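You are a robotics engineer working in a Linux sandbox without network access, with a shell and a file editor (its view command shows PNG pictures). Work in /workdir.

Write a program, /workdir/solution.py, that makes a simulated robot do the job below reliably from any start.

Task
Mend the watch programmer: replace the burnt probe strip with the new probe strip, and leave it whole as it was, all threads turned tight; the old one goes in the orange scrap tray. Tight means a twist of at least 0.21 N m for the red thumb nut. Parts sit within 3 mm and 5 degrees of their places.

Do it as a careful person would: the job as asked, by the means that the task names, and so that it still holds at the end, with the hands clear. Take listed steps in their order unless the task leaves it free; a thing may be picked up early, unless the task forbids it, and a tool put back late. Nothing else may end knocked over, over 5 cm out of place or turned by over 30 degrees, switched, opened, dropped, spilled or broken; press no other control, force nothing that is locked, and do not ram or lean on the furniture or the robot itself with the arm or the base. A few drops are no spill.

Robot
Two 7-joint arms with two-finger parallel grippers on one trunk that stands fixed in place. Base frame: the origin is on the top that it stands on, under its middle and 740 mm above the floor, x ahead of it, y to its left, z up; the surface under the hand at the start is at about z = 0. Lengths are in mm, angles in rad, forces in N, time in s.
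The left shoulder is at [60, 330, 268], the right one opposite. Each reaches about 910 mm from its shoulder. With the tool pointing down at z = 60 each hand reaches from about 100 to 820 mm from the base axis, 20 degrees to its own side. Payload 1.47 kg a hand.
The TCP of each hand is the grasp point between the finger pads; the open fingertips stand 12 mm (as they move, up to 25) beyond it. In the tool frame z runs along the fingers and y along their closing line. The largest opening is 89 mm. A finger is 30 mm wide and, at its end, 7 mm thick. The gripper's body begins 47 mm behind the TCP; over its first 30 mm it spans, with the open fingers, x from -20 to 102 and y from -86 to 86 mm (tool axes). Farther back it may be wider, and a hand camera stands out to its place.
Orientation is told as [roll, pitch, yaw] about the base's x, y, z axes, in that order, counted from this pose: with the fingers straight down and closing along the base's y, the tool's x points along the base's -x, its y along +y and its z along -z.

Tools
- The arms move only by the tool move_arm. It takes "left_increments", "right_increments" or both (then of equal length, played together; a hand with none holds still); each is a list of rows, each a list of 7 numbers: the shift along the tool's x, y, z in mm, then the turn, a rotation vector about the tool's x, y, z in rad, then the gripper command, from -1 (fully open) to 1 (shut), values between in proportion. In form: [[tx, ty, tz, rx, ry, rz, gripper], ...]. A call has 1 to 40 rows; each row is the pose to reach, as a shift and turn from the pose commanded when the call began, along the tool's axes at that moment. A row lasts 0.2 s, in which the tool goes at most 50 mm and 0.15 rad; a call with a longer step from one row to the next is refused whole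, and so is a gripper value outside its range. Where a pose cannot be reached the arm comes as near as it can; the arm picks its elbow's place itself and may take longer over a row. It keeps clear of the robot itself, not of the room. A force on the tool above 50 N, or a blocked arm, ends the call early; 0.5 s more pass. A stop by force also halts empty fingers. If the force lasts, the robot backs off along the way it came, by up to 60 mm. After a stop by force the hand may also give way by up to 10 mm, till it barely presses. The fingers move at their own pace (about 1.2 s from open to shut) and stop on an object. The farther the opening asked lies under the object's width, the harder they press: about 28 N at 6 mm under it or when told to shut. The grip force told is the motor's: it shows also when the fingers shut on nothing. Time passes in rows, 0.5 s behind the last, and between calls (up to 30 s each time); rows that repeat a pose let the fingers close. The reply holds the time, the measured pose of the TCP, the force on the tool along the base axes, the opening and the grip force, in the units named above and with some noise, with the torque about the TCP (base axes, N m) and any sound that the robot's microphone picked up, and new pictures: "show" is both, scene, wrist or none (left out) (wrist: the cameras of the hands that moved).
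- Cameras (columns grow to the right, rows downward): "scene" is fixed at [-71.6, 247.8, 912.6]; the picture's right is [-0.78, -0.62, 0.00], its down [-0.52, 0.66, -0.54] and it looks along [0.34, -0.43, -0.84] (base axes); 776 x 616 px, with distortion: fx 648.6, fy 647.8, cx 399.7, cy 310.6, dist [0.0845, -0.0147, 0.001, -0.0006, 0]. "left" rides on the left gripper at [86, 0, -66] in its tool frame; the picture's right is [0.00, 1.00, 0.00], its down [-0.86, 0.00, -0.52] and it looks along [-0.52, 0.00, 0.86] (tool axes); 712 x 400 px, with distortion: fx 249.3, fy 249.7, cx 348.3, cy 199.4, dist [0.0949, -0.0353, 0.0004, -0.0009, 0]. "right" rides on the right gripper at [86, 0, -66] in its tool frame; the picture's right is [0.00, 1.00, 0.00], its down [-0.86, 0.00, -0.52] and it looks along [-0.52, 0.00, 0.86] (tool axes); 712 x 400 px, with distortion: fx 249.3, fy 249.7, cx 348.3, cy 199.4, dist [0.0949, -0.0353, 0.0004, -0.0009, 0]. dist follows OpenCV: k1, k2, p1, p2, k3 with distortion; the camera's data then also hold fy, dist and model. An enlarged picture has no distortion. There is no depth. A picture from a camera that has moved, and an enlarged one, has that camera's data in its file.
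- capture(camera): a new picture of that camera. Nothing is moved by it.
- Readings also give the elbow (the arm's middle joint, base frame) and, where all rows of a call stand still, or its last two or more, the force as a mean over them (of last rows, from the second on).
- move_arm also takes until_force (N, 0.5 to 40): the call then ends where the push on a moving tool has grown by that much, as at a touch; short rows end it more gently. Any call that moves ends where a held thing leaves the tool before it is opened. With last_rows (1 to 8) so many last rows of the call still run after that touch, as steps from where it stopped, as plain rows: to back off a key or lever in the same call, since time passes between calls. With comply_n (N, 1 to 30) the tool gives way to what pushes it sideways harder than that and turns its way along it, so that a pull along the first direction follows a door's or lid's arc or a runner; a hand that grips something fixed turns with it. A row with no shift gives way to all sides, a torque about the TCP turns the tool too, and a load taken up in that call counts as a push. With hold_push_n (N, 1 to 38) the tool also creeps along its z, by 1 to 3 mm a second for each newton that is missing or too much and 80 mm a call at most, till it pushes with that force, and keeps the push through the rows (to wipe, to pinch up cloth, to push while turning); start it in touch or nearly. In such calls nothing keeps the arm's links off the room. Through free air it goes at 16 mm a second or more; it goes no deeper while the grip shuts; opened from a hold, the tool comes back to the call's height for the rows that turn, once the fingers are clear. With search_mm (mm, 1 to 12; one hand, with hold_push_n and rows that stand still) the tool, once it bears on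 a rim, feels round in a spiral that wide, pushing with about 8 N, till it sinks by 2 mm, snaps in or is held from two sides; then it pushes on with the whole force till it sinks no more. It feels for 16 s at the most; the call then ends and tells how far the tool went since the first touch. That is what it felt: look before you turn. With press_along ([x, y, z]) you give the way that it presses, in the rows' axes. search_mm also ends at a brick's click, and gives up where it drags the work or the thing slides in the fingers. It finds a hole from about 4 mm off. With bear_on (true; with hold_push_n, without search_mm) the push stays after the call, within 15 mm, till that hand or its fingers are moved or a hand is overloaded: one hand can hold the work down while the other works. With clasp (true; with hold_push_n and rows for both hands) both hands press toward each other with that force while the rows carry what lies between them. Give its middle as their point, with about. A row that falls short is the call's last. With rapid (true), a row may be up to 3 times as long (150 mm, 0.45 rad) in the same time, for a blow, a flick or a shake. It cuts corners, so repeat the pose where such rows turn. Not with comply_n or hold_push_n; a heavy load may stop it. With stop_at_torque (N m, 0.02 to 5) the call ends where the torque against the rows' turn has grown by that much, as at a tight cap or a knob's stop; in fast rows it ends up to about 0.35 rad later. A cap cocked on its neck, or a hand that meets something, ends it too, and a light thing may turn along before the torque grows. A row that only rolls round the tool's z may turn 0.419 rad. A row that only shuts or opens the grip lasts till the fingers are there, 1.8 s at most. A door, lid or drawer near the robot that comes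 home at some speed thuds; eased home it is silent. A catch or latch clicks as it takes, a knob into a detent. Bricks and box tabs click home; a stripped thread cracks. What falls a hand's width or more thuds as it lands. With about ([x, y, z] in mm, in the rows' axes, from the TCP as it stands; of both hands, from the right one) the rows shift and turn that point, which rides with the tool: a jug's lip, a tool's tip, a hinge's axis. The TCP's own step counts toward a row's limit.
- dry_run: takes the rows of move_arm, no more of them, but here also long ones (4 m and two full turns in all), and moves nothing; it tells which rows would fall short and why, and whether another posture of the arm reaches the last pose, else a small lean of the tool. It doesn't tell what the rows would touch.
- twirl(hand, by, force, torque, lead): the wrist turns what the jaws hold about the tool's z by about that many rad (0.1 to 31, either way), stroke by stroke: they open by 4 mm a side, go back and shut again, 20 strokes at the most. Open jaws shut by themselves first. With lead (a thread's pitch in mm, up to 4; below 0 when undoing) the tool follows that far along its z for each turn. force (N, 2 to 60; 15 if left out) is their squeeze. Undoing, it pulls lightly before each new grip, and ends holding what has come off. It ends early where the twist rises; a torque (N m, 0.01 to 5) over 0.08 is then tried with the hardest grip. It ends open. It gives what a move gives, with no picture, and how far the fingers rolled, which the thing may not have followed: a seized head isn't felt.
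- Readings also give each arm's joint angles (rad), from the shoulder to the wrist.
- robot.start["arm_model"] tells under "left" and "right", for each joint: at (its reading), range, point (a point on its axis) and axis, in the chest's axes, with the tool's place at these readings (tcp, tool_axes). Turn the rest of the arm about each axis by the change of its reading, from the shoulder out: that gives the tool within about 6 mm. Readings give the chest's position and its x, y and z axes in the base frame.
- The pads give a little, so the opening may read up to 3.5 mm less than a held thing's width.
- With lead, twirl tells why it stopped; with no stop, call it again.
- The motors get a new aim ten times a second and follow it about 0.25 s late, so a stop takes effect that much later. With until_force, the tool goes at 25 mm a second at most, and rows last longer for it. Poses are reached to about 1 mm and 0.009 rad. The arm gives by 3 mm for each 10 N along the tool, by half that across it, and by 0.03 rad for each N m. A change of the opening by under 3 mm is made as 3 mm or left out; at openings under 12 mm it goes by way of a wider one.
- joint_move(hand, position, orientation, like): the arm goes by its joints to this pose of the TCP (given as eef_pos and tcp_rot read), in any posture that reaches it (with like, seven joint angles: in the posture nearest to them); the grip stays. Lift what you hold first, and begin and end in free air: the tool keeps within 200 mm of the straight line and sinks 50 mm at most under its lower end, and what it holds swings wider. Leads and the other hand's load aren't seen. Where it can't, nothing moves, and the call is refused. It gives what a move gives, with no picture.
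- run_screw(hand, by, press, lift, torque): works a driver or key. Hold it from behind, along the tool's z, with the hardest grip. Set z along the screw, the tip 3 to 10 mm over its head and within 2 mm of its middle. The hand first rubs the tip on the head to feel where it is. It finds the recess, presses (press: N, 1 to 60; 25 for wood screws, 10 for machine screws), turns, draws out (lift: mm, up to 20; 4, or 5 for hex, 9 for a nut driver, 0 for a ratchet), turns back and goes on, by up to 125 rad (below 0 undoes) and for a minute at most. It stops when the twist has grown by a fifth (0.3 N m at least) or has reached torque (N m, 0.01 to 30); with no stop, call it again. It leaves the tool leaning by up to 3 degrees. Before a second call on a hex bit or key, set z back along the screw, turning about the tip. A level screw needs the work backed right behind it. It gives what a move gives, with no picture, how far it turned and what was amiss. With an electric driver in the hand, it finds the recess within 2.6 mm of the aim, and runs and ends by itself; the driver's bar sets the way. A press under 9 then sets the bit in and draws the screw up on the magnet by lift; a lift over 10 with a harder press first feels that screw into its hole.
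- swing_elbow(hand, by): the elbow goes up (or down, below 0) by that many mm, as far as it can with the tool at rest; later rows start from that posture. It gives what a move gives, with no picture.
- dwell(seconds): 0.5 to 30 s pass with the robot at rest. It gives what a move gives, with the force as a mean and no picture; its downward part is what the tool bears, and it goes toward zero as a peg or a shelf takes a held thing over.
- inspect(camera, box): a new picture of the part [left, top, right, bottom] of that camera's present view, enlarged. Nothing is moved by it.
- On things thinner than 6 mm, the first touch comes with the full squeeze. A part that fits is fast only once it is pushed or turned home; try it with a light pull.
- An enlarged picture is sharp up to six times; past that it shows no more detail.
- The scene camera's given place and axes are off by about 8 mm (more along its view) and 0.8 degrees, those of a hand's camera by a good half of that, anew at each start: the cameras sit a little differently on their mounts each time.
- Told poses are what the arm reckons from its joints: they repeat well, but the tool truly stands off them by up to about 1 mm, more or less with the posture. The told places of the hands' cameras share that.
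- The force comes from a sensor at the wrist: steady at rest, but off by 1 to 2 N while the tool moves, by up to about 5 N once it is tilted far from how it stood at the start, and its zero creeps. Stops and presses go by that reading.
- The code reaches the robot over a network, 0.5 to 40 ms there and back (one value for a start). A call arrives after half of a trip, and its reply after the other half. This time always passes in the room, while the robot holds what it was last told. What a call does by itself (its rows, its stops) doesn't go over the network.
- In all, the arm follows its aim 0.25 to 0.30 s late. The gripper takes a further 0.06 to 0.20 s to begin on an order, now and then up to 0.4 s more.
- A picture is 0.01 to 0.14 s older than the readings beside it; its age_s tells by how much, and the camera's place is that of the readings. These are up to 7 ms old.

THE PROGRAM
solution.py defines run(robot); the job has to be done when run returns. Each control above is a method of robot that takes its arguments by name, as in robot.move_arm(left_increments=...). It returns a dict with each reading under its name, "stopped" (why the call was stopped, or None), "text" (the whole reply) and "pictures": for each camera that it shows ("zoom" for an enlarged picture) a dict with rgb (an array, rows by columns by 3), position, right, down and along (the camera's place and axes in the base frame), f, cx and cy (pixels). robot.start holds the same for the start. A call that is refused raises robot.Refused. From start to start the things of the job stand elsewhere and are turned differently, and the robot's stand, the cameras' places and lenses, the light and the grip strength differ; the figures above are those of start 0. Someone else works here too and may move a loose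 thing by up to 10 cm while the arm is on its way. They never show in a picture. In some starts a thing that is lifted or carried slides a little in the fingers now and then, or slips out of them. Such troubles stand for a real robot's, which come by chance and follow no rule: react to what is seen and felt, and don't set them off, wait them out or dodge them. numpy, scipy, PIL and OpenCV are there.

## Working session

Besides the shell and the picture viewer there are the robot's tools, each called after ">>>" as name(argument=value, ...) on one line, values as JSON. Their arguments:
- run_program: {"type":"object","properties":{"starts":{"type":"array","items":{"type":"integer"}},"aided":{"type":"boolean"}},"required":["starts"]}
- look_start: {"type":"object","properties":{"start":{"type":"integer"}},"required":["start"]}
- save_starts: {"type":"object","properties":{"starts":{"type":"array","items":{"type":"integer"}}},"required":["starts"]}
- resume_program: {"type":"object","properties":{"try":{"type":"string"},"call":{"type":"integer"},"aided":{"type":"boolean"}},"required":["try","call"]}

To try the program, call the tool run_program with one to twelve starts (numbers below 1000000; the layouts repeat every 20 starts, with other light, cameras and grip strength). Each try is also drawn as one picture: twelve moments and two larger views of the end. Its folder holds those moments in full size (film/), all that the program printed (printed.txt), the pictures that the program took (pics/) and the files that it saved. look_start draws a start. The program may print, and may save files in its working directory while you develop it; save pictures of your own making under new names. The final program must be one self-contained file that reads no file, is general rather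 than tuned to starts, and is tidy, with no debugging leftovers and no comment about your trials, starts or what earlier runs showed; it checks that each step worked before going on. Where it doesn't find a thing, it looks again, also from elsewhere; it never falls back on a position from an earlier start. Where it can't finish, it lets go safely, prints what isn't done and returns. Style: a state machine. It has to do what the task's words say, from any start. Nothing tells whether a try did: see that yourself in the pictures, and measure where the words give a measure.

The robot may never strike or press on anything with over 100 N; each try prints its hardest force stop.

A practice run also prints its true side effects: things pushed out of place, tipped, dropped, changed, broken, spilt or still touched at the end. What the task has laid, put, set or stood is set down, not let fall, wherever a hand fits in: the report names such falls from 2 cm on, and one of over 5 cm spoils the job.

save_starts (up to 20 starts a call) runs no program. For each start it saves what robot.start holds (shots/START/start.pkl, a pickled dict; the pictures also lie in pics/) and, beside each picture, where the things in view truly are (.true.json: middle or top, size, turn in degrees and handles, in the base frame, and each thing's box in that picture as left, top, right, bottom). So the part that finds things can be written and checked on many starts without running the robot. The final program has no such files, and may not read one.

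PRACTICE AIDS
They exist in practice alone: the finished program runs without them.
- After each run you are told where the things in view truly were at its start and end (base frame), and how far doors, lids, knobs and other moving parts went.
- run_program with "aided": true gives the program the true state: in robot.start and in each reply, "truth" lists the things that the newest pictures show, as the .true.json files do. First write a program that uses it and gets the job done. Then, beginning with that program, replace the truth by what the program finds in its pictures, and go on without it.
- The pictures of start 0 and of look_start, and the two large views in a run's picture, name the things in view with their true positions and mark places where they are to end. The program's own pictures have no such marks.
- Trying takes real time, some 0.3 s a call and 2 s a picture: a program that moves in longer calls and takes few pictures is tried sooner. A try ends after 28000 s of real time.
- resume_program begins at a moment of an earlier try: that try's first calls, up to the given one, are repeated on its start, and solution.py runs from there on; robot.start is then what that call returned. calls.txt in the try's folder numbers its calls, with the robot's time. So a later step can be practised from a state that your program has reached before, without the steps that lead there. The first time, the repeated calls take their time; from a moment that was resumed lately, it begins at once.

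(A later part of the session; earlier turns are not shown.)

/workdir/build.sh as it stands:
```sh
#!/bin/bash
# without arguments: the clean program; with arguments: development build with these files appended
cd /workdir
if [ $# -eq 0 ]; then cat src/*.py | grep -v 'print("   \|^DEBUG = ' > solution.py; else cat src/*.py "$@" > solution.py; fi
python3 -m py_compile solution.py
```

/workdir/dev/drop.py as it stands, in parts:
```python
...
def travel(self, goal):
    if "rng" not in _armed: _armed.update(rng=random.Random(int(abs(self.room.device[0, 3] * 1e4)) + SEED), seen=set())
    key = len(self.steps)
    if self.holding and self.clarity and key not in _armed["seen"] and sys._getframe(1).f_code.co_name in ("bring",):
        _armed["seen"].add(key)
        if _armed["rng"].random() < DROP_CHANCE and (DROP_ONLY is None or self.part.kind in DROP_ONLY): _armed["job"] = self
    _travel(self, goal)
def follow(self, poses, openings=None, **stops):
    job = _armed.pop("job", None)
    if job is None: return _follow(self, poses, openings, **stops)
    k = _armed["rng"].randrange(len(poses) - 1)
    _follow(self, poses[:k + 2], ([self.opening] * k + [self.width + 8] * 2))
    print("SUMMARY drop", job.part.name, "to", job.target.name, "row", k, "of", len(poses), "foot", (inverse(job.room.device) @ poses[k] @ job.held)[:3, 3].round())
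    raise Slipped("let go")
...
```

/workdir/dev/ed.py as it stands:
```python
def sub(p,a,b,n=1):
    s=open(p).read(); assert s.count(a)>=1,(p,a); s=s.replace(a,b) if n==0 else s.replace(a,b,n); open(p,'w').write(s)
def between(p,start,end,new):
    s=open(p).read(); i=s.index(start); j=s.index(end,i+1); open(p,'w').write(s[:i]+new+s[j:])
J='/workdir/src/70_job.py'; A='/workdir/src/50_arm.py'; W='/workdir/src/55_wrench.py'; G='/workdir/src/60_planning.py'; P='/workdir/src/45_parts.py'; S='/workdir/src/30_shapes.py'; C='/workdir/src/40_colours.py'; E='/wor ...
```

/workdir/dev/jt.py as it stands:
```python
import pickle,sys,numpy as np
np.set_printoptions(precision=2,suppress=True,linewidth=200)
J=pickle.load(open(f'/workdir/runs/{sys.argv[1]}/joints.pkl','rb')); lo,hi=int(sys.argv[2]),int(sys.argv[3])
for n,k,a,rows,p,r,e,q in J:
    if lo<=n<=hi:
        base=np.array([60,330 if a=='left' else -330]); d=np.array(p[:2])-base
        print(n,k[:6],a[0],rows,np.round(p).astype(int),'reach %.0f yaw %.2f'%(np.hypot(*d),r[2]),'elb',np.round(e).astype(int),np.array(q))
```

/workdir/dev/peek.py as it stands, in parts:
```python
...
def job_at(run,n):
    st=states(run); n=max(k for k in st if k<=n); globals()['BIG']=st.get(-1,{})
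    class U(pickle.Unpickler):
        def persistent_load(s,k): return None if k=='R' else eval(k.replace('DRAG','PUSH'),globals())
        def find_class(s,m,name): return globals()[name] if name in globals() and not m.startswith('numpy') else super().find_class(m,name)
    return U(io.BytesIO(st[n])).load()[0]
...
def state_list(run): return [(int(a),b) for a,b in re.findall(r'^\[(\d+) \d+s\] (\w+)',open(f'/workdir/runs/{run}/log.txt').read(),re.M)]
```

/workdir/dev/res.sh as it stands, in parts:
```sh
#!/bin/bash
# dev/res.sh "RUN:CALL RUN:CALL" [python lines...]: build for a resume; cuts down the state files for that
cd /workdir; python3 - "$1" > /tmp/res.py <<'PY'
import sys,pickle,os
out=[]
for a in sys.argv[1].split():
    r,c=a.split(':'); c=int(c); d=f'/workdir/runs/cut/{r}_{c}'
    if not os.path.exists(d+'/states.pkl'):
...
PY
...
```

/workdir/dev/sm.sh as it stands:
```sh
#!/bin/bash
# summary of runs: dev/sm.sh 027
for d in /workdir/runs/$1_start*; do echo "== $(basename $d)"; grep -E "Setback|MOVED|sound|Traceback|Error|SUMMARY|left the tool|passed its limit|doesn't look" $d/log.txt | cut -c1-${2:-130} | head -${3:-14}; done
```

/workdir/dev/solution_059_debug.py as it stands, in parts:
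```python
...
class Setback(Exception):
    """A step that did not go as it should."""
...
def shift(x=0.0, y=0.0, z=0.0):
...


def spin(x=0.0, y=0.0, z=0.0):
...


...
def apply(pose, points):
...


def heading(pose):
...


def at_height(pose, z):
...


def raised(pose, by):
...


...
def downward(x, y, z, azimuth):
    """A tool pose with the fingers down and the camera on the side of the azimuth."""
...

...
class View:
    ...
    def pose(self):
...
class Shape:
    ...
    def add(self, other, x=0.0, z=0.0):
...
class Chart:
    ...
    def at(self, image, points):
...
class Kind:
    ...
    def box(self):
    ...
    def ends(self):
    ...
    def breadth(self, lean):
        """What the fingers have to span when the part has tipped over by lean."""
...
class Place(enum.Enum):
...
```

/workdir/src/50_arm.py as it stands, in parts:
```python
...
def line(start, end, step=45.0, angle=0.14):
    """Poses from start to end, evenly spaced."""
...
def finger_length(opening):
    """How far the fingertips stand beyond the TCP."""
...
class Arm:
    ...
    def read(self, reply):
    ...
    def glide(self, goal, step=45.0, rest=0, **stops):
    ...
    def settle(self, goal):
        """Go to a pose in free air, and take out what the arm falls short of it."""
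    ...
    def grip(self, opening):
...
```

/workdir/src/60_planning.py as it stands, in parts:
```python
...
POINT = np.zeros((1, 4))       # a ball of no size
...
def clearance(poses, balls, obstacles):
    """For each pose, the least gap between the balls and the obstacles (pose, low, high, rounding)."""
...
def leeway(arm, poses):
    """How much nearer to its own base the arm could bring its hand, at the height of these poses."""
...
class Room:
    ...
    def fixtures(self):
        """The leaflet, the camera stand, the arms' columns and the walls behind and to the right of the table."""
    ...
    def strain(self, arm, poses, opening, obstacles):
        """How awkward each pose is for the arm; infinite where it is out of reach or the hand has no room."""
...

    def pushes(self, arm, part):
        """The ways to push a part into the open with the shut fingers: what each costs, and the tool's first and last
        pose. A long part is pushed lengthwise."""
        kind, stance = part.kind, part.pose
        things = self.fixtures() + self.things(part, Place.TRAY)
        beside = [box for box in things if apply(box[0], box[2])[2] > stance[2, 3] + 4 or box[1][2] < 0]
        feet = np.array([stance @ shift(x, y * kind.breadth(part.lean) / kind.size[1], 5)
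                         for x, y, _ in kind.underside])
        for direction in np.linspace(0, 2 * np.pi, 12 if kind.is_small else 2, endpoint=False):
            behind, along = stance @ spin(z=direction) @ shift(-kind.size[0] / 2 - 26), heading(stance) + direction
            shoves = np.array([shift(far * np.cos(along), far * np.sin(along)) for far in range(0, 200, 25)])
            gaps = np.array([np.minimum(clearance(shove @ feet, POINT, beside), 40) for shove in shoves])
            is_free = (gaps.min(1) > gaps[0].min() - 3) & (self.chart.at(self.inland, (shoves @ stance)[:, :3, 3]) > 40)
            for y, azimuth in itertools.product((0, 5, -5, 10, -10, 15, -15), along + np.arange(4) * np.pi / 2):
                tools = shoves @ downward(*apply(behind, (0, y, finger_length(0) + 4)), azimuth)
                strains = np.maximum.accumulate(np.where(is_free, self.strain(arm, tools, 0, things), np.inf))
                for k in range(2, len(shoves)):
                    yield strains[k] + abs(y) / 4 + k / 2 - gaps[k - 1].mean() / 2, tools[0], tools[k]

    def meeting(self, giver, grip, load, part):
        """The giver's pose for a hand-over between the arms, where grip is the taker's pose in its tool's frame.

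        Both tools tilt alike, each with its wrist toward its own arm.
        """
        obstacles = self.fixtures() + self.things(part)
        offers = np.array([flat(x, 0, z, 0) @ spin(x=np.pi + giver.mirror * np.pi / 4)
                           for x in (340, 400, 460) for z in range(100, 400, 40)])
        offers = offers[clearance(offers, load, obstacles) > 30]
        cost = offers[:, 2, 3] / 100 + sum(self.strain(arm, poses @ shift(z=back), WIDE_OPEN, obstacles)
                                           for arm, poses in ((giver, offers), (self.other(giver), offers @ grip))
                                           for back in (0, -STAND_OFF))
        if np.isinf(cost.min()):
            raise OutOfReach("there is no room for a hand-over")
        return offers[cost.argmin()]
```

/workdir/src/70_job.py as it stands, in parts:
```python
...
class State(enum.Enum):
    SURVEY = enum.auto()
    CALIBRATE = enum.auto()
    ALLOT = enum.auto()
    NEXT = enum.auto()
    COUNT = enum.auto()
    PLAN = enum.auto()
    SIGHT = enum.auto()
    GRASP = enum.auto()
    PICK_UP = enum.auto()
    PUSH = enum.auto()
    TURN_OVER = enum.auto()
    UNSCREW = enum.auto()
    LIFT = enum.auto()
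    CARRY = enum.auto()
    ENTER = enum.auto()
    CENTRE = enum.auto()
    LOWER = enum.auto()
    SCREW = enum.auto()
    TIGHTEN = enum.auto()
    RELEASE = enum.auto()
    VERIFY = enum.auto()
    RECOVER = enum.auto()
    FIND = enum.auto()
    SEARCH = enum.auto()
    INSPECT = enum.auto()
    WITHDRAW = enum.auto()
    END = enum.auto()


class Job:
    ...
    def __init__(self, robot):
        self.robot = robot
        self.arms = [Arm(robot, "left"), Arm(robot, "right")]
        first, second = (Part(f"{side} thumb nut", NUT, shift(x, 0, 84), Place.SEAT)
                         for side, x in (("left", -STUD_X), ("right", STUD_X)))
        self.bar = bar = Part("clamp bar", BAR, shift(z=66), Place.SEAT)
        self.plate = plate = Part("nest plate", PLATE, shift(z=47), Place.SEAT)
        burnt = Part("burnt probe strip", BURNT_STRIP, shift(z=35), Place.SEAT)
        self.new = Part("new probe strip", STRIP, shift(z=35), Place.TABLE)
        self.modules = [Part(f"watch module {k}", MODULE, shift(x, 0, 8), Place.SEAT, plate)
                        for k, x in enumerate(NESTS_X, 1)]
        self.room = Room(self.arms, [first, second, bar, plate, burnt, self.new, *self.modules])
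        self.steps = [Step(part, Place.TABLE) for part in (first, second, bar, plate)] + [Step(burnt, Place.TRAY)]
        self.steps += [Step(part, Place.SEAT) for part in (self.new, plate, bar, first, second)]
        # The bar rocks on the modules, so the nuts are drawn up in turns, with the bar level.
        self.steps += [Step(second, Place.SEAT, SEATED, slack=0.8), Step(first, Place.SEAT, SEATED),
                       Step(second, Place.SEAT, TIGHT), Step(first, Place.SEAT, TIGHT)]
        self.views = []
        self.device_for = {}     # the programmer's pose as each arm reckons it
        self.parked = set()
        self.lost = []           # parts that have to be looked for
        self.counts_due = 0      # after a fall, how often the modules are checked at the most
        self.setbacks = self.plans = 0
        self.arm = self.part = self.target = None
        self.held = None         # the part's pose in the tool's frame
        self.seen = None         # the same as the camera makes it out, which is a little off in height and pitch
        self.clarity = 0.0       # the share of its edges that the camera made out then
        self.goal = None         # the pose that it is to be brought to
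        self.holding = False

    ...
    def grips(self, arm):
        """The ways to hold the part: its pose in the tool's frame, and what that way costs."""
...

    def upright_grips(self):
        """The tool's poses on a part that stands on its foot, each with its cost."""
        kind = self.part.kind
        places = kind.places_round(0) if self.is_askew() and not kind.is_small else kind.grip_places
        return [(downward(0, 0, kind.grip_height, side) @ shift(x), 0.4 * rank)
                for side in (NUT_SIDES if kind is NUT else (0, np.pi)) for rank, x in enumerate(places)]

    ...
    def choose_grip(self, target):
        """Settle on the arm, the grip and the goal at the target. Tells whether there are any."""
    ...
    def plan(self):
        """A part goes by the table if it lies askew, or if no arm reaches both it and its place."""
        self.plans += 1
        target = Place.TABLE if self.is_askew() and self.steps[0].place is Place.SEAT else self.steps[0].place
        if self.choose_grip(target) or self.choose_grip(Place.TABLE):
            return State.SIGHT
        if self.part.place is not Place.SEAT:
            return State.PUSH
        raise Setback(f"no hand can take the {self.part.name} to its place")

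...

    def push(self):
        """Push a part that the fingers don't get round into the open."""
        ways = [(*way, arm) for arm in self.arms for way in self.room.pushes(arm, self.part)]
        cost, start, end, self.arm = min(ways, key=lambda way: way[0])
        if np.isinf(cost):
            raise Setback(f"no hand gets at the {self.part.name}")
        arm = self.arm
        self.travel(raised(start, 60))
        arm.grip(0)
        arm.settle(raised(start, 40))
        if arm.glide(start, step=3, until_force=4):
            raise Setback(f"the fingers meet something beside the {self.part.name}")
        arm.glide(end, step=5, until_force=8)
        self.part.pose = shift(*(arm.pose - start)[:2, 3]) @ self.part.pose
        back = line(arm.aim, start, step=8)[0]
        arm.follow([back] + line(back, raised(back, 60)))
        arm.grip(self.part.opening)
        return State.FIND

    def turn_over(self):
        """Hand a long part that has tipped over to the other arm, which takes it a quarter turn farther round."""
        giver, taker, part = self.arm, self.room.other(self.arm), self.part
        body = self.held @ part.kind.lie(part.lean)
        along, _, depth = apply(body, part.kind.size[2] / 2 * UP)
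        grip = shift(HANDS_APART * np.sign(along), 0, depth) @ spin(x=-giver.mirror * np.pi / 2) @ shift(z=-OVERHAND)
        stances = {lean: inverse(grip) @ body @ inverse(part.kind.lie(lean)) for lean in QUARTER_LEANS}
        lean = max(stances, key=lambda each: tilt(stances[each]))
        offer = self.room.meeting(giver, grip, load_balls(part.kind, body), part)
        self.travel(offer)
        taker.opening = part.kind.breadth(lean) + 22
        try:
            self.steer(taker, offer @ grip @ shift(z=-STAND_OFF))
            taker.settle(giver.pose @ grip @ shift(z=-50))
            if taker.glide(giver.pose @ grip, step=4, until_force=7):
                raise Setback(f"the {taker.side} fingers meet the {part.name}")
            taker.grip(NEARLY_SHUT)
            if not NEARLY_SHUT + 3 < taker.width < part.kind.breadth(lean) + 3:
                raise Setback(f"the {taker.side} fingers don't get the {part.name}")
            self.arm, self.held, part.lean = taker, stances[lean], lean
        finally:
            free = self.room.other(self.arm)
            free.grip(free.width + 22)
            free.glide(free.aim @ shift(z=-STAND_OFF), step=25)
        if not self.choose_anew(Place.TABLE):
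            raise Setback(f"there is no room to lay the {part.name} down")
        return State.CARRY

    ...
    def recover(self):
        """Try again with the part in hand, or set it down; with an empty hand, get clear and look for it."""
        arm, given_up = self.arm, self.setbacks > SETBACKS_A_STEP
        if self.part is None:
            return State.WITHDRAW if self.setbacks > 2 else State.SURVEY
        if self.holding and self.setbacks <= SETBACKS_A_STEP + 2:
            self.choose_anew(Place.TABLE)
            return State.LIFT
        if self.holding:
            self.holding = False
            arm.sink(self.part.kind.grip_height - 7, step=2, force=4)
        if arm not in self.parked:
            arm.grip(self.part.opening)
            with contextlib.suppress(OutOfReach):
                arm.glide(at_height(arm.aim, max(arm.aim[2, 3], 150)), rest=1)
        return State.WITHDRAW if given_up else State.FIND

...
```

```bash
cd /workdir && grep -v "   fit 0.[0-5]" runs/060_start150/log.txt | sed -n '/burnt probe strip in the scrap/,$p' | cut -c1-190 | head -90
```

```text
Done: burnt probe strip in the scrap tray.
[226 412s] SIGHT new probe strip left tool [-60.   0.] roll -0.4 -> SEAT [230. -54.] 90 roll -0.4
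   fit 0.88 [-0.2  0.7 -0. ] [ 0  0 -5] at [227.7 327.3  -0. ]
[231 421s] GRASP  
Setback in GRASP: the new probe strip is no longer under the hand
[237 426s] RECOVER  
[239 428s] FIND  
   fit 0.83 [-0.5 -0.  -0.2] [-31  -3  -2] at [227.3 381.9   2. ]
   fit 0.84 [-0.7  0.6 -1.6] [31  3  0] at [227.8 382.1  14. ]
   fit 0.68 [-0.3 -0.3 -1.3] [ 16 -36  10] at [226.4 381.5   3.4]
   fit 0.66 [-0.7  0.   0.8] [22 24 -6] at [226.5 383.   15.6]
   fit 0.65 [-1.1 -0.4 -2. ] [  4  36 -14] at [226.5 381.6   3.7]
   fit 0.66 [-0.3  0.1  1. ] [-18 -34  14] at [227.6 382.5  14.9]
   way 147 1.0 [227.32 381.93   2.02] 146 0.07 0
   way 116 0.24 [228.52 383.33  -6.  ] 146 0.07 3.1
   way 87 1.0 [226.38 381.55   3.43] 146 0.12 0
[248 446s] PUSH  
[258 486s] FIND  
   fit 0.80 [ 0.8 -0.2  1.2] [38 -4 -5] at [203.3 400.2   1.9]
   fit 0.78 [ 0.9  1.  -1.4] [45  7  5] at [202.8 399.6  13.8]
   fit 0.79 [-0.5 -0.1 -1.2] [-52  55   9] at [203.3 400.2   2.2]
   fit 0.75 [ 1.2 -0.5  1. ] [-50 -45  -7] at [203.7 399.1  13.9]
   way 128 1.0 [203.29 400.18   1.93] 146 0.06 0
   way 124 1.0 [203.27 400.16   2.2 ] 146 0.06 0
   way 92 0.24 [203.34 400.64  -6.17] 146 0.06 3.1
[268 508s] PUSH  
   !! 277 stopped in row 2 (left hand): the force on the tool passed its limit at 50 N (the readings are from after the stop); the commanded pose is now the mea
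Setback in PUSH: stopped in row 2 (left hand): the force on the tool passed its limit at 50 N (the readings are from after the stop); the commanded pose is now the measured one
[277 546s] RECOVER  
[279 549s] FIND  
   fit 0.81 [-0.1  0.7  0.1] [71  2 -4] at [156.2 432.2   1.8]
   fit 0.64 [ 0.3 -0.8 -1.1] [-115    1    5] at [156.  432.7  11.6]
   fit 0.82 [-0.1 -1.1  1.6] [-23  59  21] at [156.3 432.3   2.1]
   fit 0.78 [ 1.2  0.9 -1.9] [-18 -51 -19] at [156.1 432.1  14. ]
   way 127 1.0 [156.29 432.29   2.08] 146 0.03 0
   way 125 1.0 [156.23 432.2    1.77] 146 0.03 0
   way 87 0.24 [156.   432.59  -5.99] 145 0.03 3.1
[288 569s] PUSH  
Setback in PUSH: no hand gets at the new probe strip
[288 569s] RECOVER  
[290 591s] FIND  
   fit 0.85 [ 0.9 -0.2 -0.3] [-27  -3   0] at [155.8 431.8  -0.1]
   fit 0.86 [-1.3 -0.5  1.3] [-19   6   2] at [155.9 430.8  10.6]
   fit 0.78 [-1.   0.2 -0.5] [-14  42  21] at [155.1 432.4   0.3]
   fit 0.72 [ 0.5 -0.5  0.7] [ -7 -51 -19] at [156.3 431.2  11.6]
   fit 0.68 [ 1.1  0.3 -1.7] [ -7 -36 -18] at [156.5 430.8  -0.9]
   fit 0.64 [ 0.3 -1.2  2.7] [13 27 12] at [155.8 431.9  12.7]
   fit 0.82 [ 1.3  0.6 -2.1] [-21 -51 -23] at [155.7 431.5  -0.8]
   fit 0.66 [ 0.  -1.2  2.2] [13 13  9] at [156.1 432.3  13.8]
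   way 110 1.0 [155.76 431.83  -0.1 ] 146 0.03 0
   way 101 1.0 [155.66 431.54  -0.75] 147 0.04 0
   way 99 0.24 [156.32 431.04  -9.43] 146 0.02 3.1
[295 602s] PUSH  
Setback in PUSH: no hand gets at the new probe strip
[295 602s] RECOVER  
[297 622s] FIND  
   fit 0.65 [ 0.  -0.1 -0.2] [-5  0 -2] at [170.  -25.1  11.9]
   fit 0.94 [ 0.4  0.2 -1.2] [-18  11   5] at [156.2 431.5   0.2]
   fit 0.84 [-0.7 -0.8  2.1] [-17  -5  -3] at [156.  430.9  10.9]
   fit 0.77 [ 0.4 -0.4  1. ] [-12  37  10] at [155.7 431.3  -0.6]
   fit 0.86 [ 1.   0.  -0.5] [-13 -41 -13] at [155.9 430.7  10.5]
   fit 0.77 [-0.2 -0.4  0.6] [-10 -43 -10] at [155.7 431.3  -0.7]
   fit 0.77 [-2.5  0.2 -0.5] [-4 45 10] at [155.3 431.2  10.7]
   way 139 1.0 [156.17 431.46   0.19] 146 0.02 0
   way 105 0.24 [155.59 431.22  -9.48] 145 0.03 3.1
   way 98 0.24 [155.94 431.29  -9.05] 145 0.02 3.1
[301 629s] PUSH  
Setback in PUSH: no hand gets at the new probe strip
[301 629s] RECOVER  
[303 648s] FIND  
   fit 0.87 [-0.2  0.4 -1.2] [-2  2 -6] at [155.8 431.9   1. ]
   fit 0.86 [-0.  -0.5  1.4] [ 5 11  4] at [155.6 431.9  12.4]
   fit 0.74 [ 0.9 -0.8  1.9] [-7 53 17] at [155.9 431.5   0.3]
   fit 0.72 [ 1.1  0.3 -1.1] [  4 -36  -9] at [156.4 430.6  11. ]
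   fit 0.87 [-0.2 -1.   1.9] [ -1 -60 -19] at [155.7 431.8   0.7]
   fit 0.76 [ 0.4  0.6 -1.1] [ 1 51 14] at [155.3 431.6  11.6]
   way 145 1.0 [155.82 431.91   0.96] 146 0.0 0
   way 141 1.0 [155.72 431.82   0.73] 146 0.01 0
   way 119 0.24 [155.63 431.77  -7.55] 146 0.01 3.1
[309 661s] PUSH  
Setback in PUSH: no hand gets at the new probe strip
[309 661s] RECOVER  
[311 681s] FIND  
   fit 0.86 [ 0.5  0.4 -0.7] [-19   1  -7] at [156.2 432.    1. ]
   fit 0.85 [ 0.5 -0.7  0.8] [-12  -1   6] at [156.  431.7  12.5]
   fit 0.87 [ 1.6  0.4 -1.4] [-15 -60 -19] at [156. 432.   1.]
   fit 0.73 [-1.  -0.4  0.9] [-5 45 27] at [154.8 432.8  13. ]
   way 141 1.0 [156.01 432.04   1.03] 146 0.02 0
   way 136 1.0 [156.16 431.95   1.02] 146 0.02 0
   way 114 0.24 [156.14 431.92  -7.52] 146 0.01 3.1
```

View /workdir/runs/060_start150/film.png

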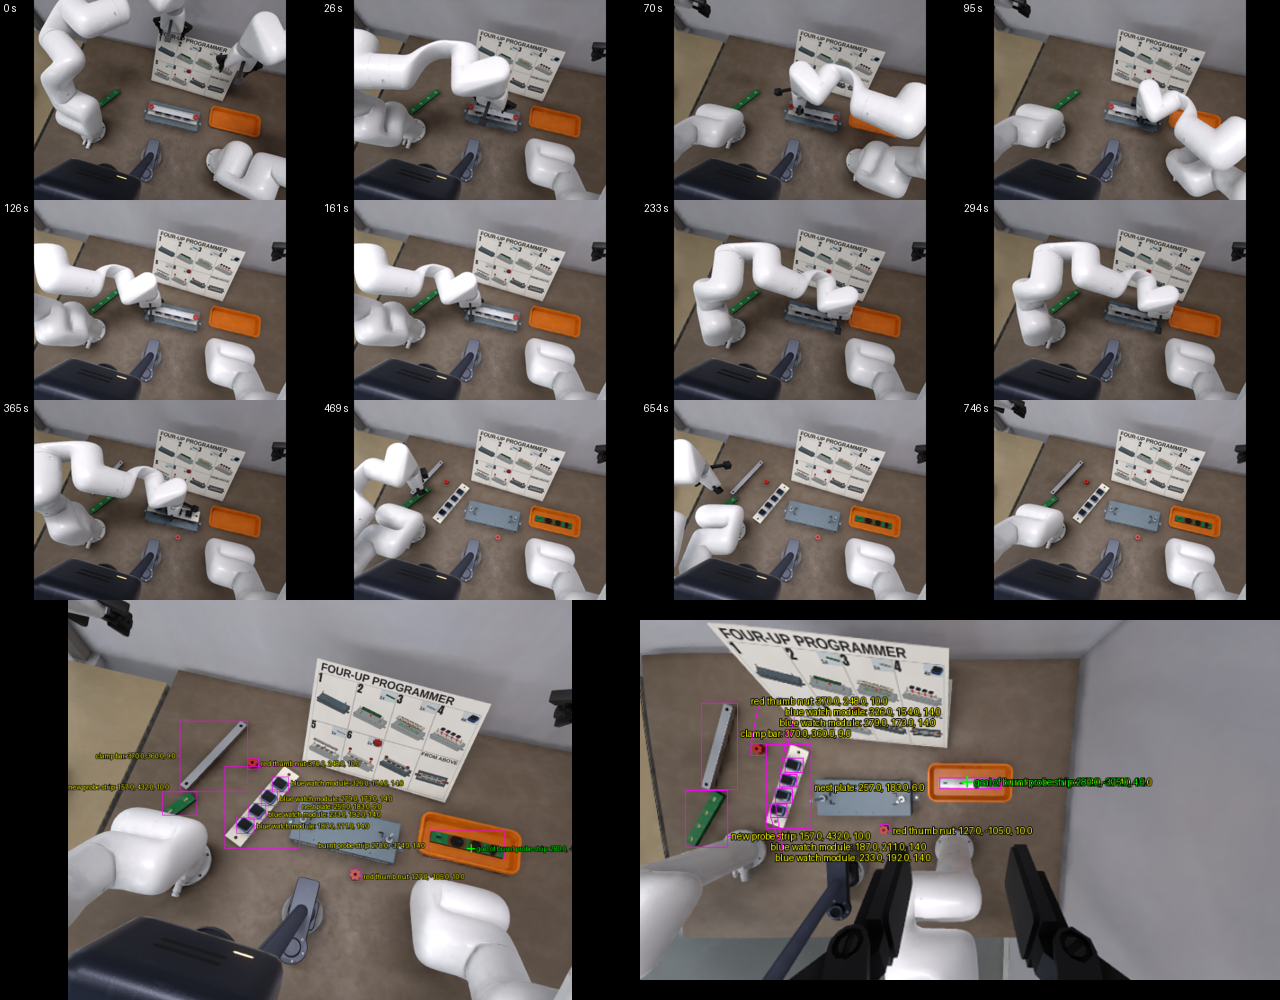

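```bash
cd /workdir && python3 dev/jt.py 060_start150 248 279; sed -n 1,110p src/45_parts.py
```

```text
249 swing_ l 0 [242 302 190] reach 185 yaw -1.06 elb [-182  348  441] [ 0.09 -1.13  0.04  2.93  0.05  1.34  2.18]
250 move_a l 17 [327 315  89] reach 268 yaw -2.16 elb [-21 368 552] [ 0.28 -0.47 -0.26  2.92 -0.18  0.69  1.16]
251 move_a l 1 [327 315  89] reach 268 yaw -2.16 elb [-21 368 552] [ 0.28 -0.47 -0.26  2.92 -0.18  0.69  1.16]
252 move_a l 2 [326 314  69] reach 267 yaw -2.16 elb [  0 362 558] [ 0.28 -0.4  -0.27  2.94 -0.18  0.59  1.16]
253 move_a l 2 [328 314  69] reach 268 yaw -2.17 elb [  0 362 558] [ 0.28 -0.39 -0.27  2.94 -0.18  0.58  1.16]
254 move_a l 2 [329 315  69] reach 269 yaw -2.16 elb [  3 361 558] [ 0.28 -0.39 -0.27  2.94 -0.18  0.59  1.16]
255 move_a l 14 [329 314  29] reach 269 yaw -2.16 elb [ 55 347 565] [ 0.3  -0.2  -0.29  2.96 -0.15  0.38  1.14]
256 move_a l 11 [287 342  29] reach 228 yaw -2.16 elb [  4 355 559] [ 0.15 -0.37 -0.31  3.09 -0.27  0.41  1.1 ]
257 move_a l 3 [292 338  89] reach 232 yaw -2.16 elb [-76 366 531] [ 0.16 -0.66 -0.26  3.03 -0.23  0.76  1.1 ]
258 move_a l 1 [292 338  90] reach 233 yaw -2.16 elb [-75 366 531] [ 0.16 -0.66 -0.26  3.03 -0.23  0.76  1.1 ]
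259 move_a l 34 [187 440 230] reach 168 yaw 1.60 elb [-209  437  335] [ 0.28 -1.49 -0.55  2.78 -0.56  1.8  -1.44]
261 swing_ l 0 [187 440 230] reach 167 yaw 1.60 elb [-161  201  420] [-0.55 -1.21 -0.11  2.84 -0.1   1.52 -2.12]
262 move_a l 16 [247 402 190] reach 201 yaw 3.01 elb [-98 150 445] [-0.77 -1.1   0.35  2.89  0.32  1.33 -0.82]
264 move_a l 16 [206 467 230] reach 200 yaw -1.88 elb [ 17  86 433] [-1.31 -1.14  0.39  2.77  0.36  1.49  0.09]
266 swing_ l 0 [206 467 230] reach 200 yaw -1.88 elb [-84 153 460] [-0.87 -1.05  0.08  2.79  0.07  1.4   0.42]
267 move_a l 20 [214 396 190] reach 168 yaw -0.48 elb [-88 100 384] [-0.92 -1.33  0.41  2.94  0.39  1.51  1.82]
269 swing_ l 0 [214 396 190] reach 168 yaw -0.48 elb [-149  173  411] [-0.61 -1.25  0.17  2.96  0.16  1.43  2.08]
270 move_a l 20 [304 332  89] reach 244 yaw -2.17 elb [-55 311 542] [-0.1  -0.58  0.12  2.99  0.09  0.73  0.9 ]
271 move_a l 1 [304 332  89] reach 244 yaw -2.17 elb [-55 311 542] [-0.1  -0.58  0.12  3.    0.09  0.73  0.9 ]
272 move_a l 2 [304 333  69] reach 244 yaw -2.17 elb [-31 313 551] [-0.11 -0.49  0.13  3.02  0.1   0.62  0.9 ]
273 move_a l 2 [303 332  70] reach 243 yaw -2.17 elb [-37 314 549] [-0.1  -0.51  0.12  3.03  0.1   0.62  0.89]
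274 move_a l 2 [304 333  68] reach 244 yaw -2.17 elb [-31 314 551] [-0.1  -0.49  0.12  3.02  0.1   0.62  0.89]
275 move_a l 14 [303 332  29] reach 243 yaw -2.17 elb [ 28 320 564] [-0.11 -0.29  0.13  3.04  0.11  0.39  0.89]
276 move_a l 10 [263 360  29] reach 205 yaw -2.17 elb [-20 274 549] [-0.39 -0.49  0.41  3.16  0.44  0.47  0.56]
277 move_a l 3 [263 359  29] reach 205 yaw -2.17 elb [-18 275 550] [-0.38 -0.48  0.42  3.16  0.44  0.47  0.57]
278 move_a l 1 [263 359  28] reach 205 yaw -2.17 elb [-17 275 550] [-0.39 -0.48  0.42  3.15  0.43  0.47  0.57]
279 move_a l 4 [264 359 150] reach 206 yaw -2.17 elb [-132  224  470] [-0.43 -0.99  0.3   2.98  0.28  1.16  0.59]


# ---------------------------------------------------------------- the parts

GOOD_FIT, FAIR_FIT = 0.6, 0.52    # shares of a part's edges that have to show
QUARTER_LEANS = np.arange(-1, 3) * np.pi / 2


def prism(length, width, radius, *levels):
    return np.vstack([rounded(length, width, radius, 0, z) for z in levels])


@dataclass
class Sketch:
    """A small part in two colours. Its layers are convex solids, each with how much it shows of both."""

    colours: tuple
    middle: float        # the height of its body's middle
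    turns: tuple         # about its own axis, that make it look different
    rests: list          # how it is turned when it comes to rest with its top in sight
    from_above: list
    from_below: list

    def draw(self, view, pose, half):
        """Where it shows each colour, in a patch about its middle."""
        corner = view.project(apply(pose, self.middle * UP)) - half
        patch = np.zeros((2 * half + 1, 2 * half + 1, 2), np.uint8)
        for solid, shows in self.from_above if (inverse(pose) @ view.pose)[2, 3] > 0 else self.from_below:
            outline = cv2.convexHull(np.rint(16 * (view.project(apply(pose, solid)) - corner)).astype(np.int32))
            cv2.fillConvexPoly(patch, outline, shows, cv2.LINE_8, 4)
        return np.moveaxis(patch, 2, 0).astype(np.float32)


KNOB, HUB, CASE = prism(27.6, 27.6, 13.8, 6.5, 19), prism(16, 16, 8, 0, 6.5), prism(33, 39, 8, 1, 10)
ON_HUB_AND_RIM = [spin(z=yaw) @ spin(y=0.73) for yaw in np.arange(10) * np.pi / 5]
EIGHTHS = np.arange(4) * np.pi / 4
NUT_SKETCH = Sketch((dark_red, brass), 13.0, (0,), [frame(), *ON_HUB_AND_RIM],
                    [(KNOB, (2, 0)), (prism(8, 8, 4, 19), (0, 0))],
                    [(KNOB, (2, 0)), (HUB, (0, 0)), (prism(16, 16, 8, 0), (0, 3)), (prism(7, 7, 3.5, 0), (0, 0))])
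MODULE_SKETCH = Sketch((blue_or_black, black), 5.5, EIGHTHS, [spin(z=yaw) for yaw in EIGHTHS],
                       [(CASE, (1, 0)), (prism(*DISPLAY, 11), (1, 1))], [(CASE, (1, 0))])


@dataclass(eq=False)
class Kind:
    """What a kind of part looks like and how it is held."""

    shape: Shape
    blot: Blot
    size: tuple          # length, width, height
    grip_height: float   # of the TCP above its foot
    grip_places: tuple   # of the TCP along it, toward the camera; the best one first
    symmetry: int        # how many ways round it fits
    entry: float         # how far above its seat it meets the studs or the brackets
    sketch: Sketch = None

    @property
    def is_small(self):
        return self.size[0] < WIDE_OPEN

    @property
    def squeeze(self):
        """The opening for a full grip; not narrower, so that empty fingers catch nothing else."""
        return self.size[1] - 8

    def is_between(self, opening):
        """Whether fingers that have shut to this opening have the part."""
        return -4 < opening - self.size[1] < 2.5

    @property
    def box(self):
        length, width, height = self.size
        return np.array([-length / 2, -width / 2, 0]), np.array([length / 2, width / 2, height])

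    @property
    def ends(self):
        return np.array([(end * (self.size[0] / 2 - 15), 0, 0) for end in (-1, 1)])

    @property
    def underside(self):
        length, width, _ = self.size
        return np.array([(x, y, 0) for x in np.linspace(-length / 2, length / 2, int(length / 20) + 2)
                         for y in (-width / 2, 0, width / 2)])

    def places_round(self, best):
        """All places along it where the fingers can take it, the nearest to the best one first."""
        return sorted((x for x in range(-100, 101, 20) if abs(x) < self.size[0] / 2 - 20), key=lambda x: abs(x - best))

    def breadth(self, lean):
        """What the fingers have to span when the part has tipped over by lean."""
        return self.size[2 if lean % np.pi and not self.is_small else 1]

    def lie(self, lean):
        """The pose of a part that has tipped over by lean, in its stance: a frame in the middle of its lowest side.

        A small part tips about the stance's y, a long one about its length.
        """
        length, width, height = self.size
        if not self.is_small:
            return shift(z=(width if lean % np.pi else height) / 2) @ spin(x=lean) @ shift(z=-height / 2)
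        middle, sine, cosine = self.sketch.middle, np.sin(lean), np.cos(lean)
        rise = max((length / 2 - 1) * sine + (height - middle) * abs(cosine), 8 * sine + middle * cosine)
        return shift(z=rise) @ spin(y=lean) @ shift(z=-middle)


NUT = Kind(nut_shape(), Blot(red, 16, 26, 26), (30, 30, 19), 28.0, (0,), 7, 16.0, NUT_SKETCH)
MODULE = Kind(module_shape(), Blot(blue_or_black, 8, 33, 39), (33, 39, 11), 27.5, (0,), 2, 4.0, MODULE_SKETCH)
BAR = Kind(bar_shape(), Blot(not_brown, 14, 256, 26), (256, 24, 18), 30.0, (0, 12, -12), 1, 27.2)
PLATE = Kind(plate_shape(), Blot(not_brown, 8, 256, 54), (256, 54, 19), 22.5, (0, 8, -8), 1, 53.0)
BARE_PLATE = replace(PLATE, shape=plate_shape(modules=False), size=(256, 54, 12))
```

```bash
cd /workdir && dev/sm.sh 060 150 6 | grep -v SUMMARY; grep -h "stands" runs/060*/log.txt | awk '{print $6}' | sort -n | sed -n '1p;$p'; grep -h ELBOW runs/060_*/log.txt
```

```text
== 060_start144
== 060_start145
== 060_start146
== 060_start147
== 060_start148
== 060_start149
== 060_start150
Setback in GRASP: the new probe strip is no longer under the hand
   !! 277 stopped in row 2 (left hand): the force on the tool passed its limit at 50 N (the readings are from after the stop); the commanded pose is n
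Setback in PUSH: stopped in row 2 (left hand): the force on the tool passed its limit at 50 N (the readings are from after the stop); the commanded po
Setback in PUSH: no hand gets at the new probe strip
Setback in PUSH: no hand gets at the new probe strip
Setback in PUSH: no hand gets at the new probe strip
== 060_start151
== 060_start152
   !! 131 stopped in row 35 (right hand): the held thing left the tool; the commanded pose is now the measured one
Setback in CARRY: it slipped out of the right hand
== 060_start153
   !! 131 stopped in row 40 (right hand): the held thing left the tool; the commanded pose is now the measured one
Setback in CARRY: it slipped out of the right hand
   !! 151 stopped in row 27 (right hand): the held thing left the tool; the commanded pose is now the measured one
Setback in CARRY: it slipped out of the right hand
== 060_start154
   !! 219 stopped in row 4 (right hand): the held thing left the tool; the commanded pose is now the measured one
Setback in CARRY: it slipped out of the right hand
Setback in SIGHT: the right arm falls short
== 060_start155
0.35
0.56
ELBOW [('left', 565, 500, 255), ('right', 346, 167, 442)] 9
ELBOW [('left', 616, 552, 267), ('right', 301, 116, 402)] 15
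ELBOW [('left', 564, 483, 307), ('right', 348, 132, 143)] 11
ELBOW [('left', 620, 513, 290), ('right', 446, 246, 433)] 2
ELBOW [('left', 620, 541, 121), ('right', 296, 153, 2)] 3
ELBOW [('left', 615, 523, 289), ('right', 398, 153, 144)] 14
ELBOW [('left', 566, 435, 1), ('right', 345, 177, 3)] 11
ELBOW [('left', 301, 302, 28), ('right', 598, 481, 138)] 0
ELBOW [('left', 663, 552, 325), ('right', 451, 325, 38)] 1
ELBOW [('left', 567, 506, 417), ('right', 506, 232, 472)] 5
ELBOW [('left', 571, 517, 1), ('right', 509, 237, 451)] 4
ELBOW [('left', 616, 557, 27), ('right', 400, 160, 144)] 22
```

```bash
cd /workdir && sed -n 110,176p src/45_parts.py; grep -v "   fit 0.[0-5]" runs/060_start154/log.txt | grep -A28 "slipped" | cut -c1-190 | head -60
```

```text
BARE_PLATE = replace(PLATE, shape=plate_shape(modules=False), size=(256, 54, 12))
STRIP = Kind(strip_shape(), Blot(green, 10, 190, 30), (190, 30, 20), 26.0, (0, 15, 30, 45, 60, -20, -40, -60), 2, 5.0)
BURNT_STRIP = replace(STRIP, shape=strip_shape(probes=False))


class Place(enum.Enum):
    SEAT = "in its seat"
    TABLE = "on the table"
    TRAY = "in the scrap tray"


@dataclass(eq=False)
class Part:
    name: str
    kind: Kind
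    seat: np.ndarray         # in the frame of its carrier, or else of the programmer
    place: Place = None      # None while it is in none of them
    carrier: "Part" = None
    pose: np.ndarray = None  # its stance, if it has tipped over; None while it rides on its carrier
    lean: float = 0.0        # how far it has tipped over
    twist: float = 0.0       # what a nut has been turned up to

    @property
    def opening(self):
        return self.kind.breadth(self.lean) + 22

    @property
    def needs_turning_over(self):
        return self.lean and not self.kind.is_small and self.kind is not BURNT_STRIP


@dataclass
class Step:
    part: Part
    place: Place
    twist: float = 0.0       # to turn a seated nut up to
    slack: float = 0.0       # the angle to turn it back by after that

    @property
    def done(self):
        return self.part.place is self.place and self.part.twist >= self.twist

    def __str__(self):
        return f"{self.part.name} " + (f"turned up to {self.twist} N m" if self.twist else self.place.value)


def fit(kind, guess, views, spans, freedom):
    """The pose of a part near the guess by its edges, and the share of them that fits."""
    phases = np.linspace(-1, 1, 6, endpoint=False) * np.pi / 7 if kind is NUT else [0]
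    fits = [refine(kind.shape, vote(kind.shape, guess @ spin(z=phase), views, spans), views, freedom)
            for phase in phases]
    return max(fits, key=lambda pair: pair[1])


def calibrate(views, guess, camera):
    """Find a camera's error from its views of the whole programmer. Gives that one's pose and the share that fits."""
    shape = whole_shape()
    seeds = []
    for view in views:
        rough = vote(shape, guess, [view], (27, 27, 21, 0, 0, 0.05), pitch=3)
        rough = vote(shape, rough, [view], (6, 6, 6, 0, 0, 0.025))
        seeds.append(refine(shape, rough, [view], (5, 5, 5, 0.015, 0.015, 0.02)))
    best = max(share for _, share in seeds)
    good = [k for k, (_, share) in enumerate(seeds) if share >= 0.85 * best]
    pose, _ = refine(shape, guess, [views[k] for k in good], (20, 20, 0, 0, 0, 0.05), (1, 1, 0.6), camera,
                     [seeds[k][0] for k in good])
    return refine(shape, pose, views, (3, 3, 0, 0, 0, 0.02), (1.5, 1, 0.6, 0.4, 0.4), camera)
Setback in CARRY: it slipped out of the right hand
[219 424s] RECOVER  
[221 427s] FIND  
   !! 226 right hand out of reach, approached as far as the arm can: row 14 (row 14: the arm would meet the other arm; short by 5.0 mm and 0.035 rad)
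   fit 0.91 [-0.3  0.   0. ] [-14   2   5] at [114.9  71.3   0.7]
   fit 0.95 [-0.3 -0.4  0.1] [-9 11  9] at [114.6  71.2  12.2]
   fit 0.60 [ 1.6  0.2 -0.7] [ 6 71 30] at [114.7  70.7  12.1]
   way 159 1.0 [114.93  71.35   0.72] 106 0.01 0
   way 146 0.24 [114.85  71.17  -7.84] 106 0.01 3.1
   way 46 1.0 [114.32  71.53   0.14] 108 0.06 0
[229 451s] COUNT  
   fit 0.64 [-1.3  0.3  0. ] [  0   0 -11] at [272.2 137.1   0. ]
   fit 0.81 [ 1.4 -0.3  1.4] [ 27 -31  -1] at [272.9 210.7  10.4]
   nest 0.81 [ 1.35 -0.25  2.4 ] [ 0.03 -0.03 -0.  ]
   fit 0.79 [ 0.3 -0.5  1.5] [19 21 29] at [272.  161.8  10.5]
   nest 0.79 [ 0.34 -0.52  2.52] [0.02 0.02 0.03]
   fit 0.82 [ 0.3 -0.3  1.5] [33 32  8] at [271.6 111.8  10.5]
   nest 0.82 [ 0.32 -0.32  2.47] [0.03 0.03 0.01]
   fit 0.78 [0.1 0.  1.1] [12 16  6] at [271.3  62.   10.1]
   nest 0.78 [0.14 0.04 2.09] [0.01 0.02 0.01]
[240 492s] SIGHT new probe strip right tool [45.  0.] roll 0.4 -> SEAT [ 230. -205.] 90 roll 0.8
   !! 244 right hand out of reach, approached as far as the arm can: row 4 (row 4: the arm would meet the other arm; short by 20.0 mm and 0.0 rad)
Setback in SIGHT: the right arm falls short
[245 502s] RECOVER  
[247 504s] FIND  
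   fit 0.86 [ 0.4 -0.7  1.2] [-23   1  -2] at [114.8  71.6   0.4]
   fit 0.91 [ 0.1  0.8 -2.1] [-19 -16  -5] at [115.   71.2  12.9]
   fit 0.78 [-1.1 -0.5 -0.1] [-21  60  31] at [115.1  71.8   1. ]
   fit 0.75 [-1.4  0.2 -0. ] [-14 -67 -28] at [115.2  70.4  12.6]
```

```bash
cd /workdir && python3 - <<'E'
exec(open('dev/ed.py').read())
sub(P,'''@dataclass
class Step:''','''@contextlib.contextmanager
def supposing(parts, **values):
    """Let the parts have other values for a while, to see what could be done then."""
    saved = [{name: getattr(part, name) for name in values} for part in parts]
    for part in parts:
        vars(part).update(values)
    yield
    for part, before in zip(parts, saved):
        vars(part).update(before)


@dataclass
class Step:''')
between(G,'    def pushes(self, arm, part):','    def meeting(','''    def neighbours(self, part):
        """The loose parts that lie close by this one, the closest first."""
        feet = np.array([part.pose @ shift(*point) for point in part.kind.underside])
        gaps = {each: clearance(feet, POINT, [(each.pose, *each.kind.box, 0)]).min() for each in self.parts
                if each is not part and each.pose is not None and each.place in (Place.TABLE, None)}
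        return sorted((each for each in gaps if gaps[each] < 45), key=gaps.get)

    def pushes(self, arm, part):
        """The ways to push a part into the open with the shut fingers; a long part is pushed lengthwise.

        Gives what each costs, the tool's first and last pose, and where the part ends.
        """
        kind, stance = part.kind, part.pose
        things = self.fixtures() + self.things(part, Place.TRAY)
        beside = [box for box in things if apply(box[0], box[2])[2] > stance[2, 3] + 4 or box[1][2] < 0]
        feet = np.array([stance @ shift(x, y * kind.breadth(part.lean) / kind.size[1], 5)
                         for x, y, _ in kind.underside])
        asides, rolls = np.array(list(itertools.product((0, 5, -5, 10, -10, 15, -15), np.arange(4) * np.pi / 2))).T
        for direction in np.linspace(0, 2 * np.pi, 12 if kind.is_small else 2, endpoint=False):
            behind, along = stance @ spin(z=direction) @ shift(-kind.size[0] / 2 - 26), heading(stance) + direction
            shoves = np.array([shift(far * np.cos(along), far * np.sin(along)) for far in range(0, 200, 25)])
            gaps = np.array([np.minimum(clearance(shove @ feet, POINT, beside), 40) for shove in shoves])
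            is_free = (gaps.min(1) > gaps[0].min() - 3) & (self.chart.at(self.inland, (shoves @ stance)[:, :3, 3]) > 40)
            tools = np.array([shoves @ downward(*apply(behind, (0, aside, finger_length(0) + 5)), along + roll)
                              for aside, roll in zip(asides, rolls)])
            strains = np.array([np.where(is_free & (leeway(arm, way) > 25), self.strain(arm, way, 0, things), np.inf)
                                for way in tools])
            strains = np.maximum.accumulate(strains, 1) + np.abs(asides)[:, None] / 4
            for k, best in list(enumerate(strains.argmin(0)))[2:]:
                if np.isfinite(cost := strains[best, k] + k / 2 - gaps[k - 1].mean() / 2):
                    yield cost, tools[best, 0], tools[best, k], shoves[k - 1] @ stance

''')
sub(J,'''    PUSH = enum.auto()
''','''    MAKE_ROOM = enum.auto()
    PUSH = enum.auto()
''')
sub(J,'''            return State.PUSH
        raise Setback(f"no hand can take''','''            return State.MAKE_ROOM
        raise Setback(f"no hand can take''')
sub(J,'''        self.counts_due = 0      # after''','''        self.cleared = set()     # pairs of a part and a neighbour that was taken out of its way
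        self.counts_due = 0      # after''')
between(J,'    def push(self):','    def turn_over(self):','''    def make_room(self):
        """Where other parts keep the fingers from a part, have one of them taken away first."""
        part, neighbours = self.part, self.room.neighbours(self.part)
        with supposing(neighbours, pose=None):
            is_hemmed_in = self.has_grip()
        for self.part in [each for each in neighbours if is_hemmed_in and (part, each) not in self.cleared]:
            with supposing([self.part], place=None):
                can_be_moved = self.choose_grip(Place.TABLE)
            if can_be_moved:
                self.part.place = None
                self.cleared.add((part, self.part))
                self.room.taken.append((part, (part.pose, *part.kind.box, 15)))
                self.steps.insert(0, Step(self.part, Place.TABLE))
                return State.NEXT
        self.part = part
        return State.PUSH

    def choose_push(self):
        """The best push after which a hand can take the part: the arm, and the tool's first and last pose."""
        ways = [(*way, arm) for arm in self.arms for way in self.room.pushes(arm, self.part)]
        for _, start, end, stance, arm in sorted(ways, key=lambda way: way[0]):
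            with supposing([self.part], pose=stance):
                is_free = self.has_grip()
            if is_free:
                return arm, start, end
        raise Setback(f"no hand gets at the {self.part.name}")

    def push(self):
        """Push a part that the fingers don't get round into the open."""
        arm, start, end = self.choose_push()
        self.arm = arm
        self.travel(raised(start, 60))
        arm.grip(0)
        arm.settle(raised(start, 40))
        if arm.glide(start, step=3, until_force=4):
            raise Setback(f"the fingers meet something beside the {self.part.name}")
        arm.glide(end, step=5, until_force=8)
        self.part.pose = shift(*(arm.pose - start)[:2, 3]) @ self.part.pose
        back = line(arm.aim, start, step=4)[:2]
        arm.follow(back + line(back[-1], raised(back[-1], 60), step=10))
        arm.grip(self.part.opening)
        return State.FIND

''')
sub(J,'''    def upright_grips(self):''','''    def has_grip(self):
        return any(np.isfinite(cost) for arm in self.arms for _, cost in self.grips(arm))

    def upright_grips(self):''')
sub(J,'arm.glide(at_height(arm.aim, max(arm.aim[2, 3], 150)), rest=1)','arm.glide(at_height(arm.aim, max(arm.aim[2, 3], 150)), step=12, rest=1)')
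E
python3 dev/lint.py; cat dev/old.py; cat dev/drop.py
```

```text
def prepare(job, state):
    """Bring a state of run 035 or before up to date."""
    if not hasattr(job, "modules"):
        names = {p.name: p for p in job.room.parts}
        job.bar, job.plate = names["clamp bar"], names["nest plate"]
        job.modules = [Part(f"watch module {k}", MODULE, shift(x, 0, 8), Place.SEAT, job.plate) for k, x in enumerate(NESTS_X, 1)]
        job.room.parts += job.modules
        job.lost = []
        if job.part is job.plate: job.plate.kind = BARE_PLATE
        for arm in job.arms: arm.is_wound_up = False; arm.beyond = []
    for arm in job.arms: arm.read(job.robot.start)
    job.counts_due = getattr(job, 'counts_due', 3)
    if not getattr(job.room, 'walls', None): job.room.walls = [(job.room.device, low, np.add(low, 4000), 0) for low in ((620, -2000, -2000), (-2000, 400, -2000))]
    job.setbacks = min(job.setbacks, 1); job.plans = 0
    return globals().get("START_AT", state)

# ---- practice only: let go of the part somewhere on a carry, to exercise the recovery
import random
DROP_CHANCE = 0.4
DROP_ONLY = None
_follow, _travel, _examine = Arm.follow, Job.travel, Job.examine
_armed = {}
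def travel(self, goal):
    if "rng" not in _armed: _armed.update(rng=random.Random(int(abs(self.room.device[0, 3] * 1e4)) + SEED), seen=set())
    key = len(self.steps)
    if self.holding and self.clarity and key not in _armed["seen"] and sys._getframe(1).f_code.co_name in ("bring",):
        _armed["seen"].add(key)
        if _armed["rng"].random() < DROP_CHANCE and (DROP_ONLY is None or self.part.kind in DROP_ONLY): _armed["job"] = self
    _travel(self, goal)
def follow(self, poses, openings=None, **stops):
    job = _armed.pop("job", None)
    if job is None: return _follow(self, poses, openings, **stops)
    k = _armed["rng"].randrange(len(poses) - 1)
    _follow(self, poses[:k + 2], ([self.opening] * k + [self.width + 8] * 2))
    print("SUMMARY drop", job.part.name, "to", job.target.name, "row", k, "of", len(poses), "foot", (inverse(job.room.device) @ poses[k] @ job.held)[:3, 3].round())
    raise Slipped("let go")
def examine(self, centre, first=True):
    ok = _examine(self, centre, first)
    if not first: return ok
    p = self.part; c = apply(p.pose @ p.kind.lie(p.lean), (0, 0, p.kind.size[2] / 2))
    t = true_of(self, tname(p), c)
    print("SUMMARY exam", ok, p.place and p.place.name, "lean %.1f tilt %.2f" % (p.lean, tilt(p.pose)), c.round(), t and (t["centre"], t["tilt"]))
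    return ok
import sys
SEED = 0
Arm.follow, Job.travel, Job.examine = follow, travel, examine
```

```bash
cd /workdir && python3 - <<'E'
exec(open('dev/ed.py').read())
sub(P,'''    yield
    for part, before in zip(parts, saved):
        vars(part).update(before)
''','''    try:
        yield
    finally:
        for part, before in zip(parts, saved):
            vars(part).update(before)
''')
sub('dev/old.py','''    job.counts_due = getattr''','''    job.cleared = getattr(job, 'cleared', set())
    job.counts_due = getattr''')
E
grep -n "PUSH" runs/058_start129/log.txt runs/053_start129/log.txt | head -4; cat > /tmp/a.py <<'E'
exec(open('/workdir/dev/peek.py').read())
import time
for run,c in (('060_start150',248),('058_start129',[n for n,s in state_list('058_start129') if s=='PUSH'][0])):
    job=job_at(run,c); job.cleared=set()
    t=time.time(); p=job.part
    print(run,c,p.name,[n.name for n in job.room.neighbours(p)])
    try: a,s,e=job.choose_push(); print('push',a.side,s[:3,3],e[:3,3],time.time()-t)
    except Setback as x: print(x,time.time()-t)
    t=time.time(); st=job.make_room(); print(st,job.part.name,job.goal[:3,3],job.held[:3,3],time.time()-t)
E
python3 /tmp/a.py
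```

```text
runs/058_start129/log.txt:121:[340 606s] PUSH  
060_start150 248 new probe strip ['clamp bar']
no hand gets at the new probe strip 0.11327219009399414
State.NEXT clamp bar [368. 392.   0.] [ 0. -0. 30.] 0.45688295364379883
058_start129 340 clamp bar []
push right [356.3   38.09  30.  ] [ 355.51 -136.91   30.  ] 0.11010932922363281
State.PUSH clamp bar [ 400. -120.    0.] [100.  -0.  30.] 0.0034453868865966797
```

```bash
cd /workdir && dev/res.sh "060_start150:248" 'START_AT = State.PLAN' 'STOP = lambda job, state: len(job.steps) < 7' && tail -5 solution.py
```

```text
    job.setbacks = min(job.setbacks, 1); job.plans = 0
    return globals().get("START_AT", state)
RESUME=[('cut/060_start150_248', 248)]
START_AT = State.PLAN
STOP = lambda job, state: len(job.steps) < 7
```

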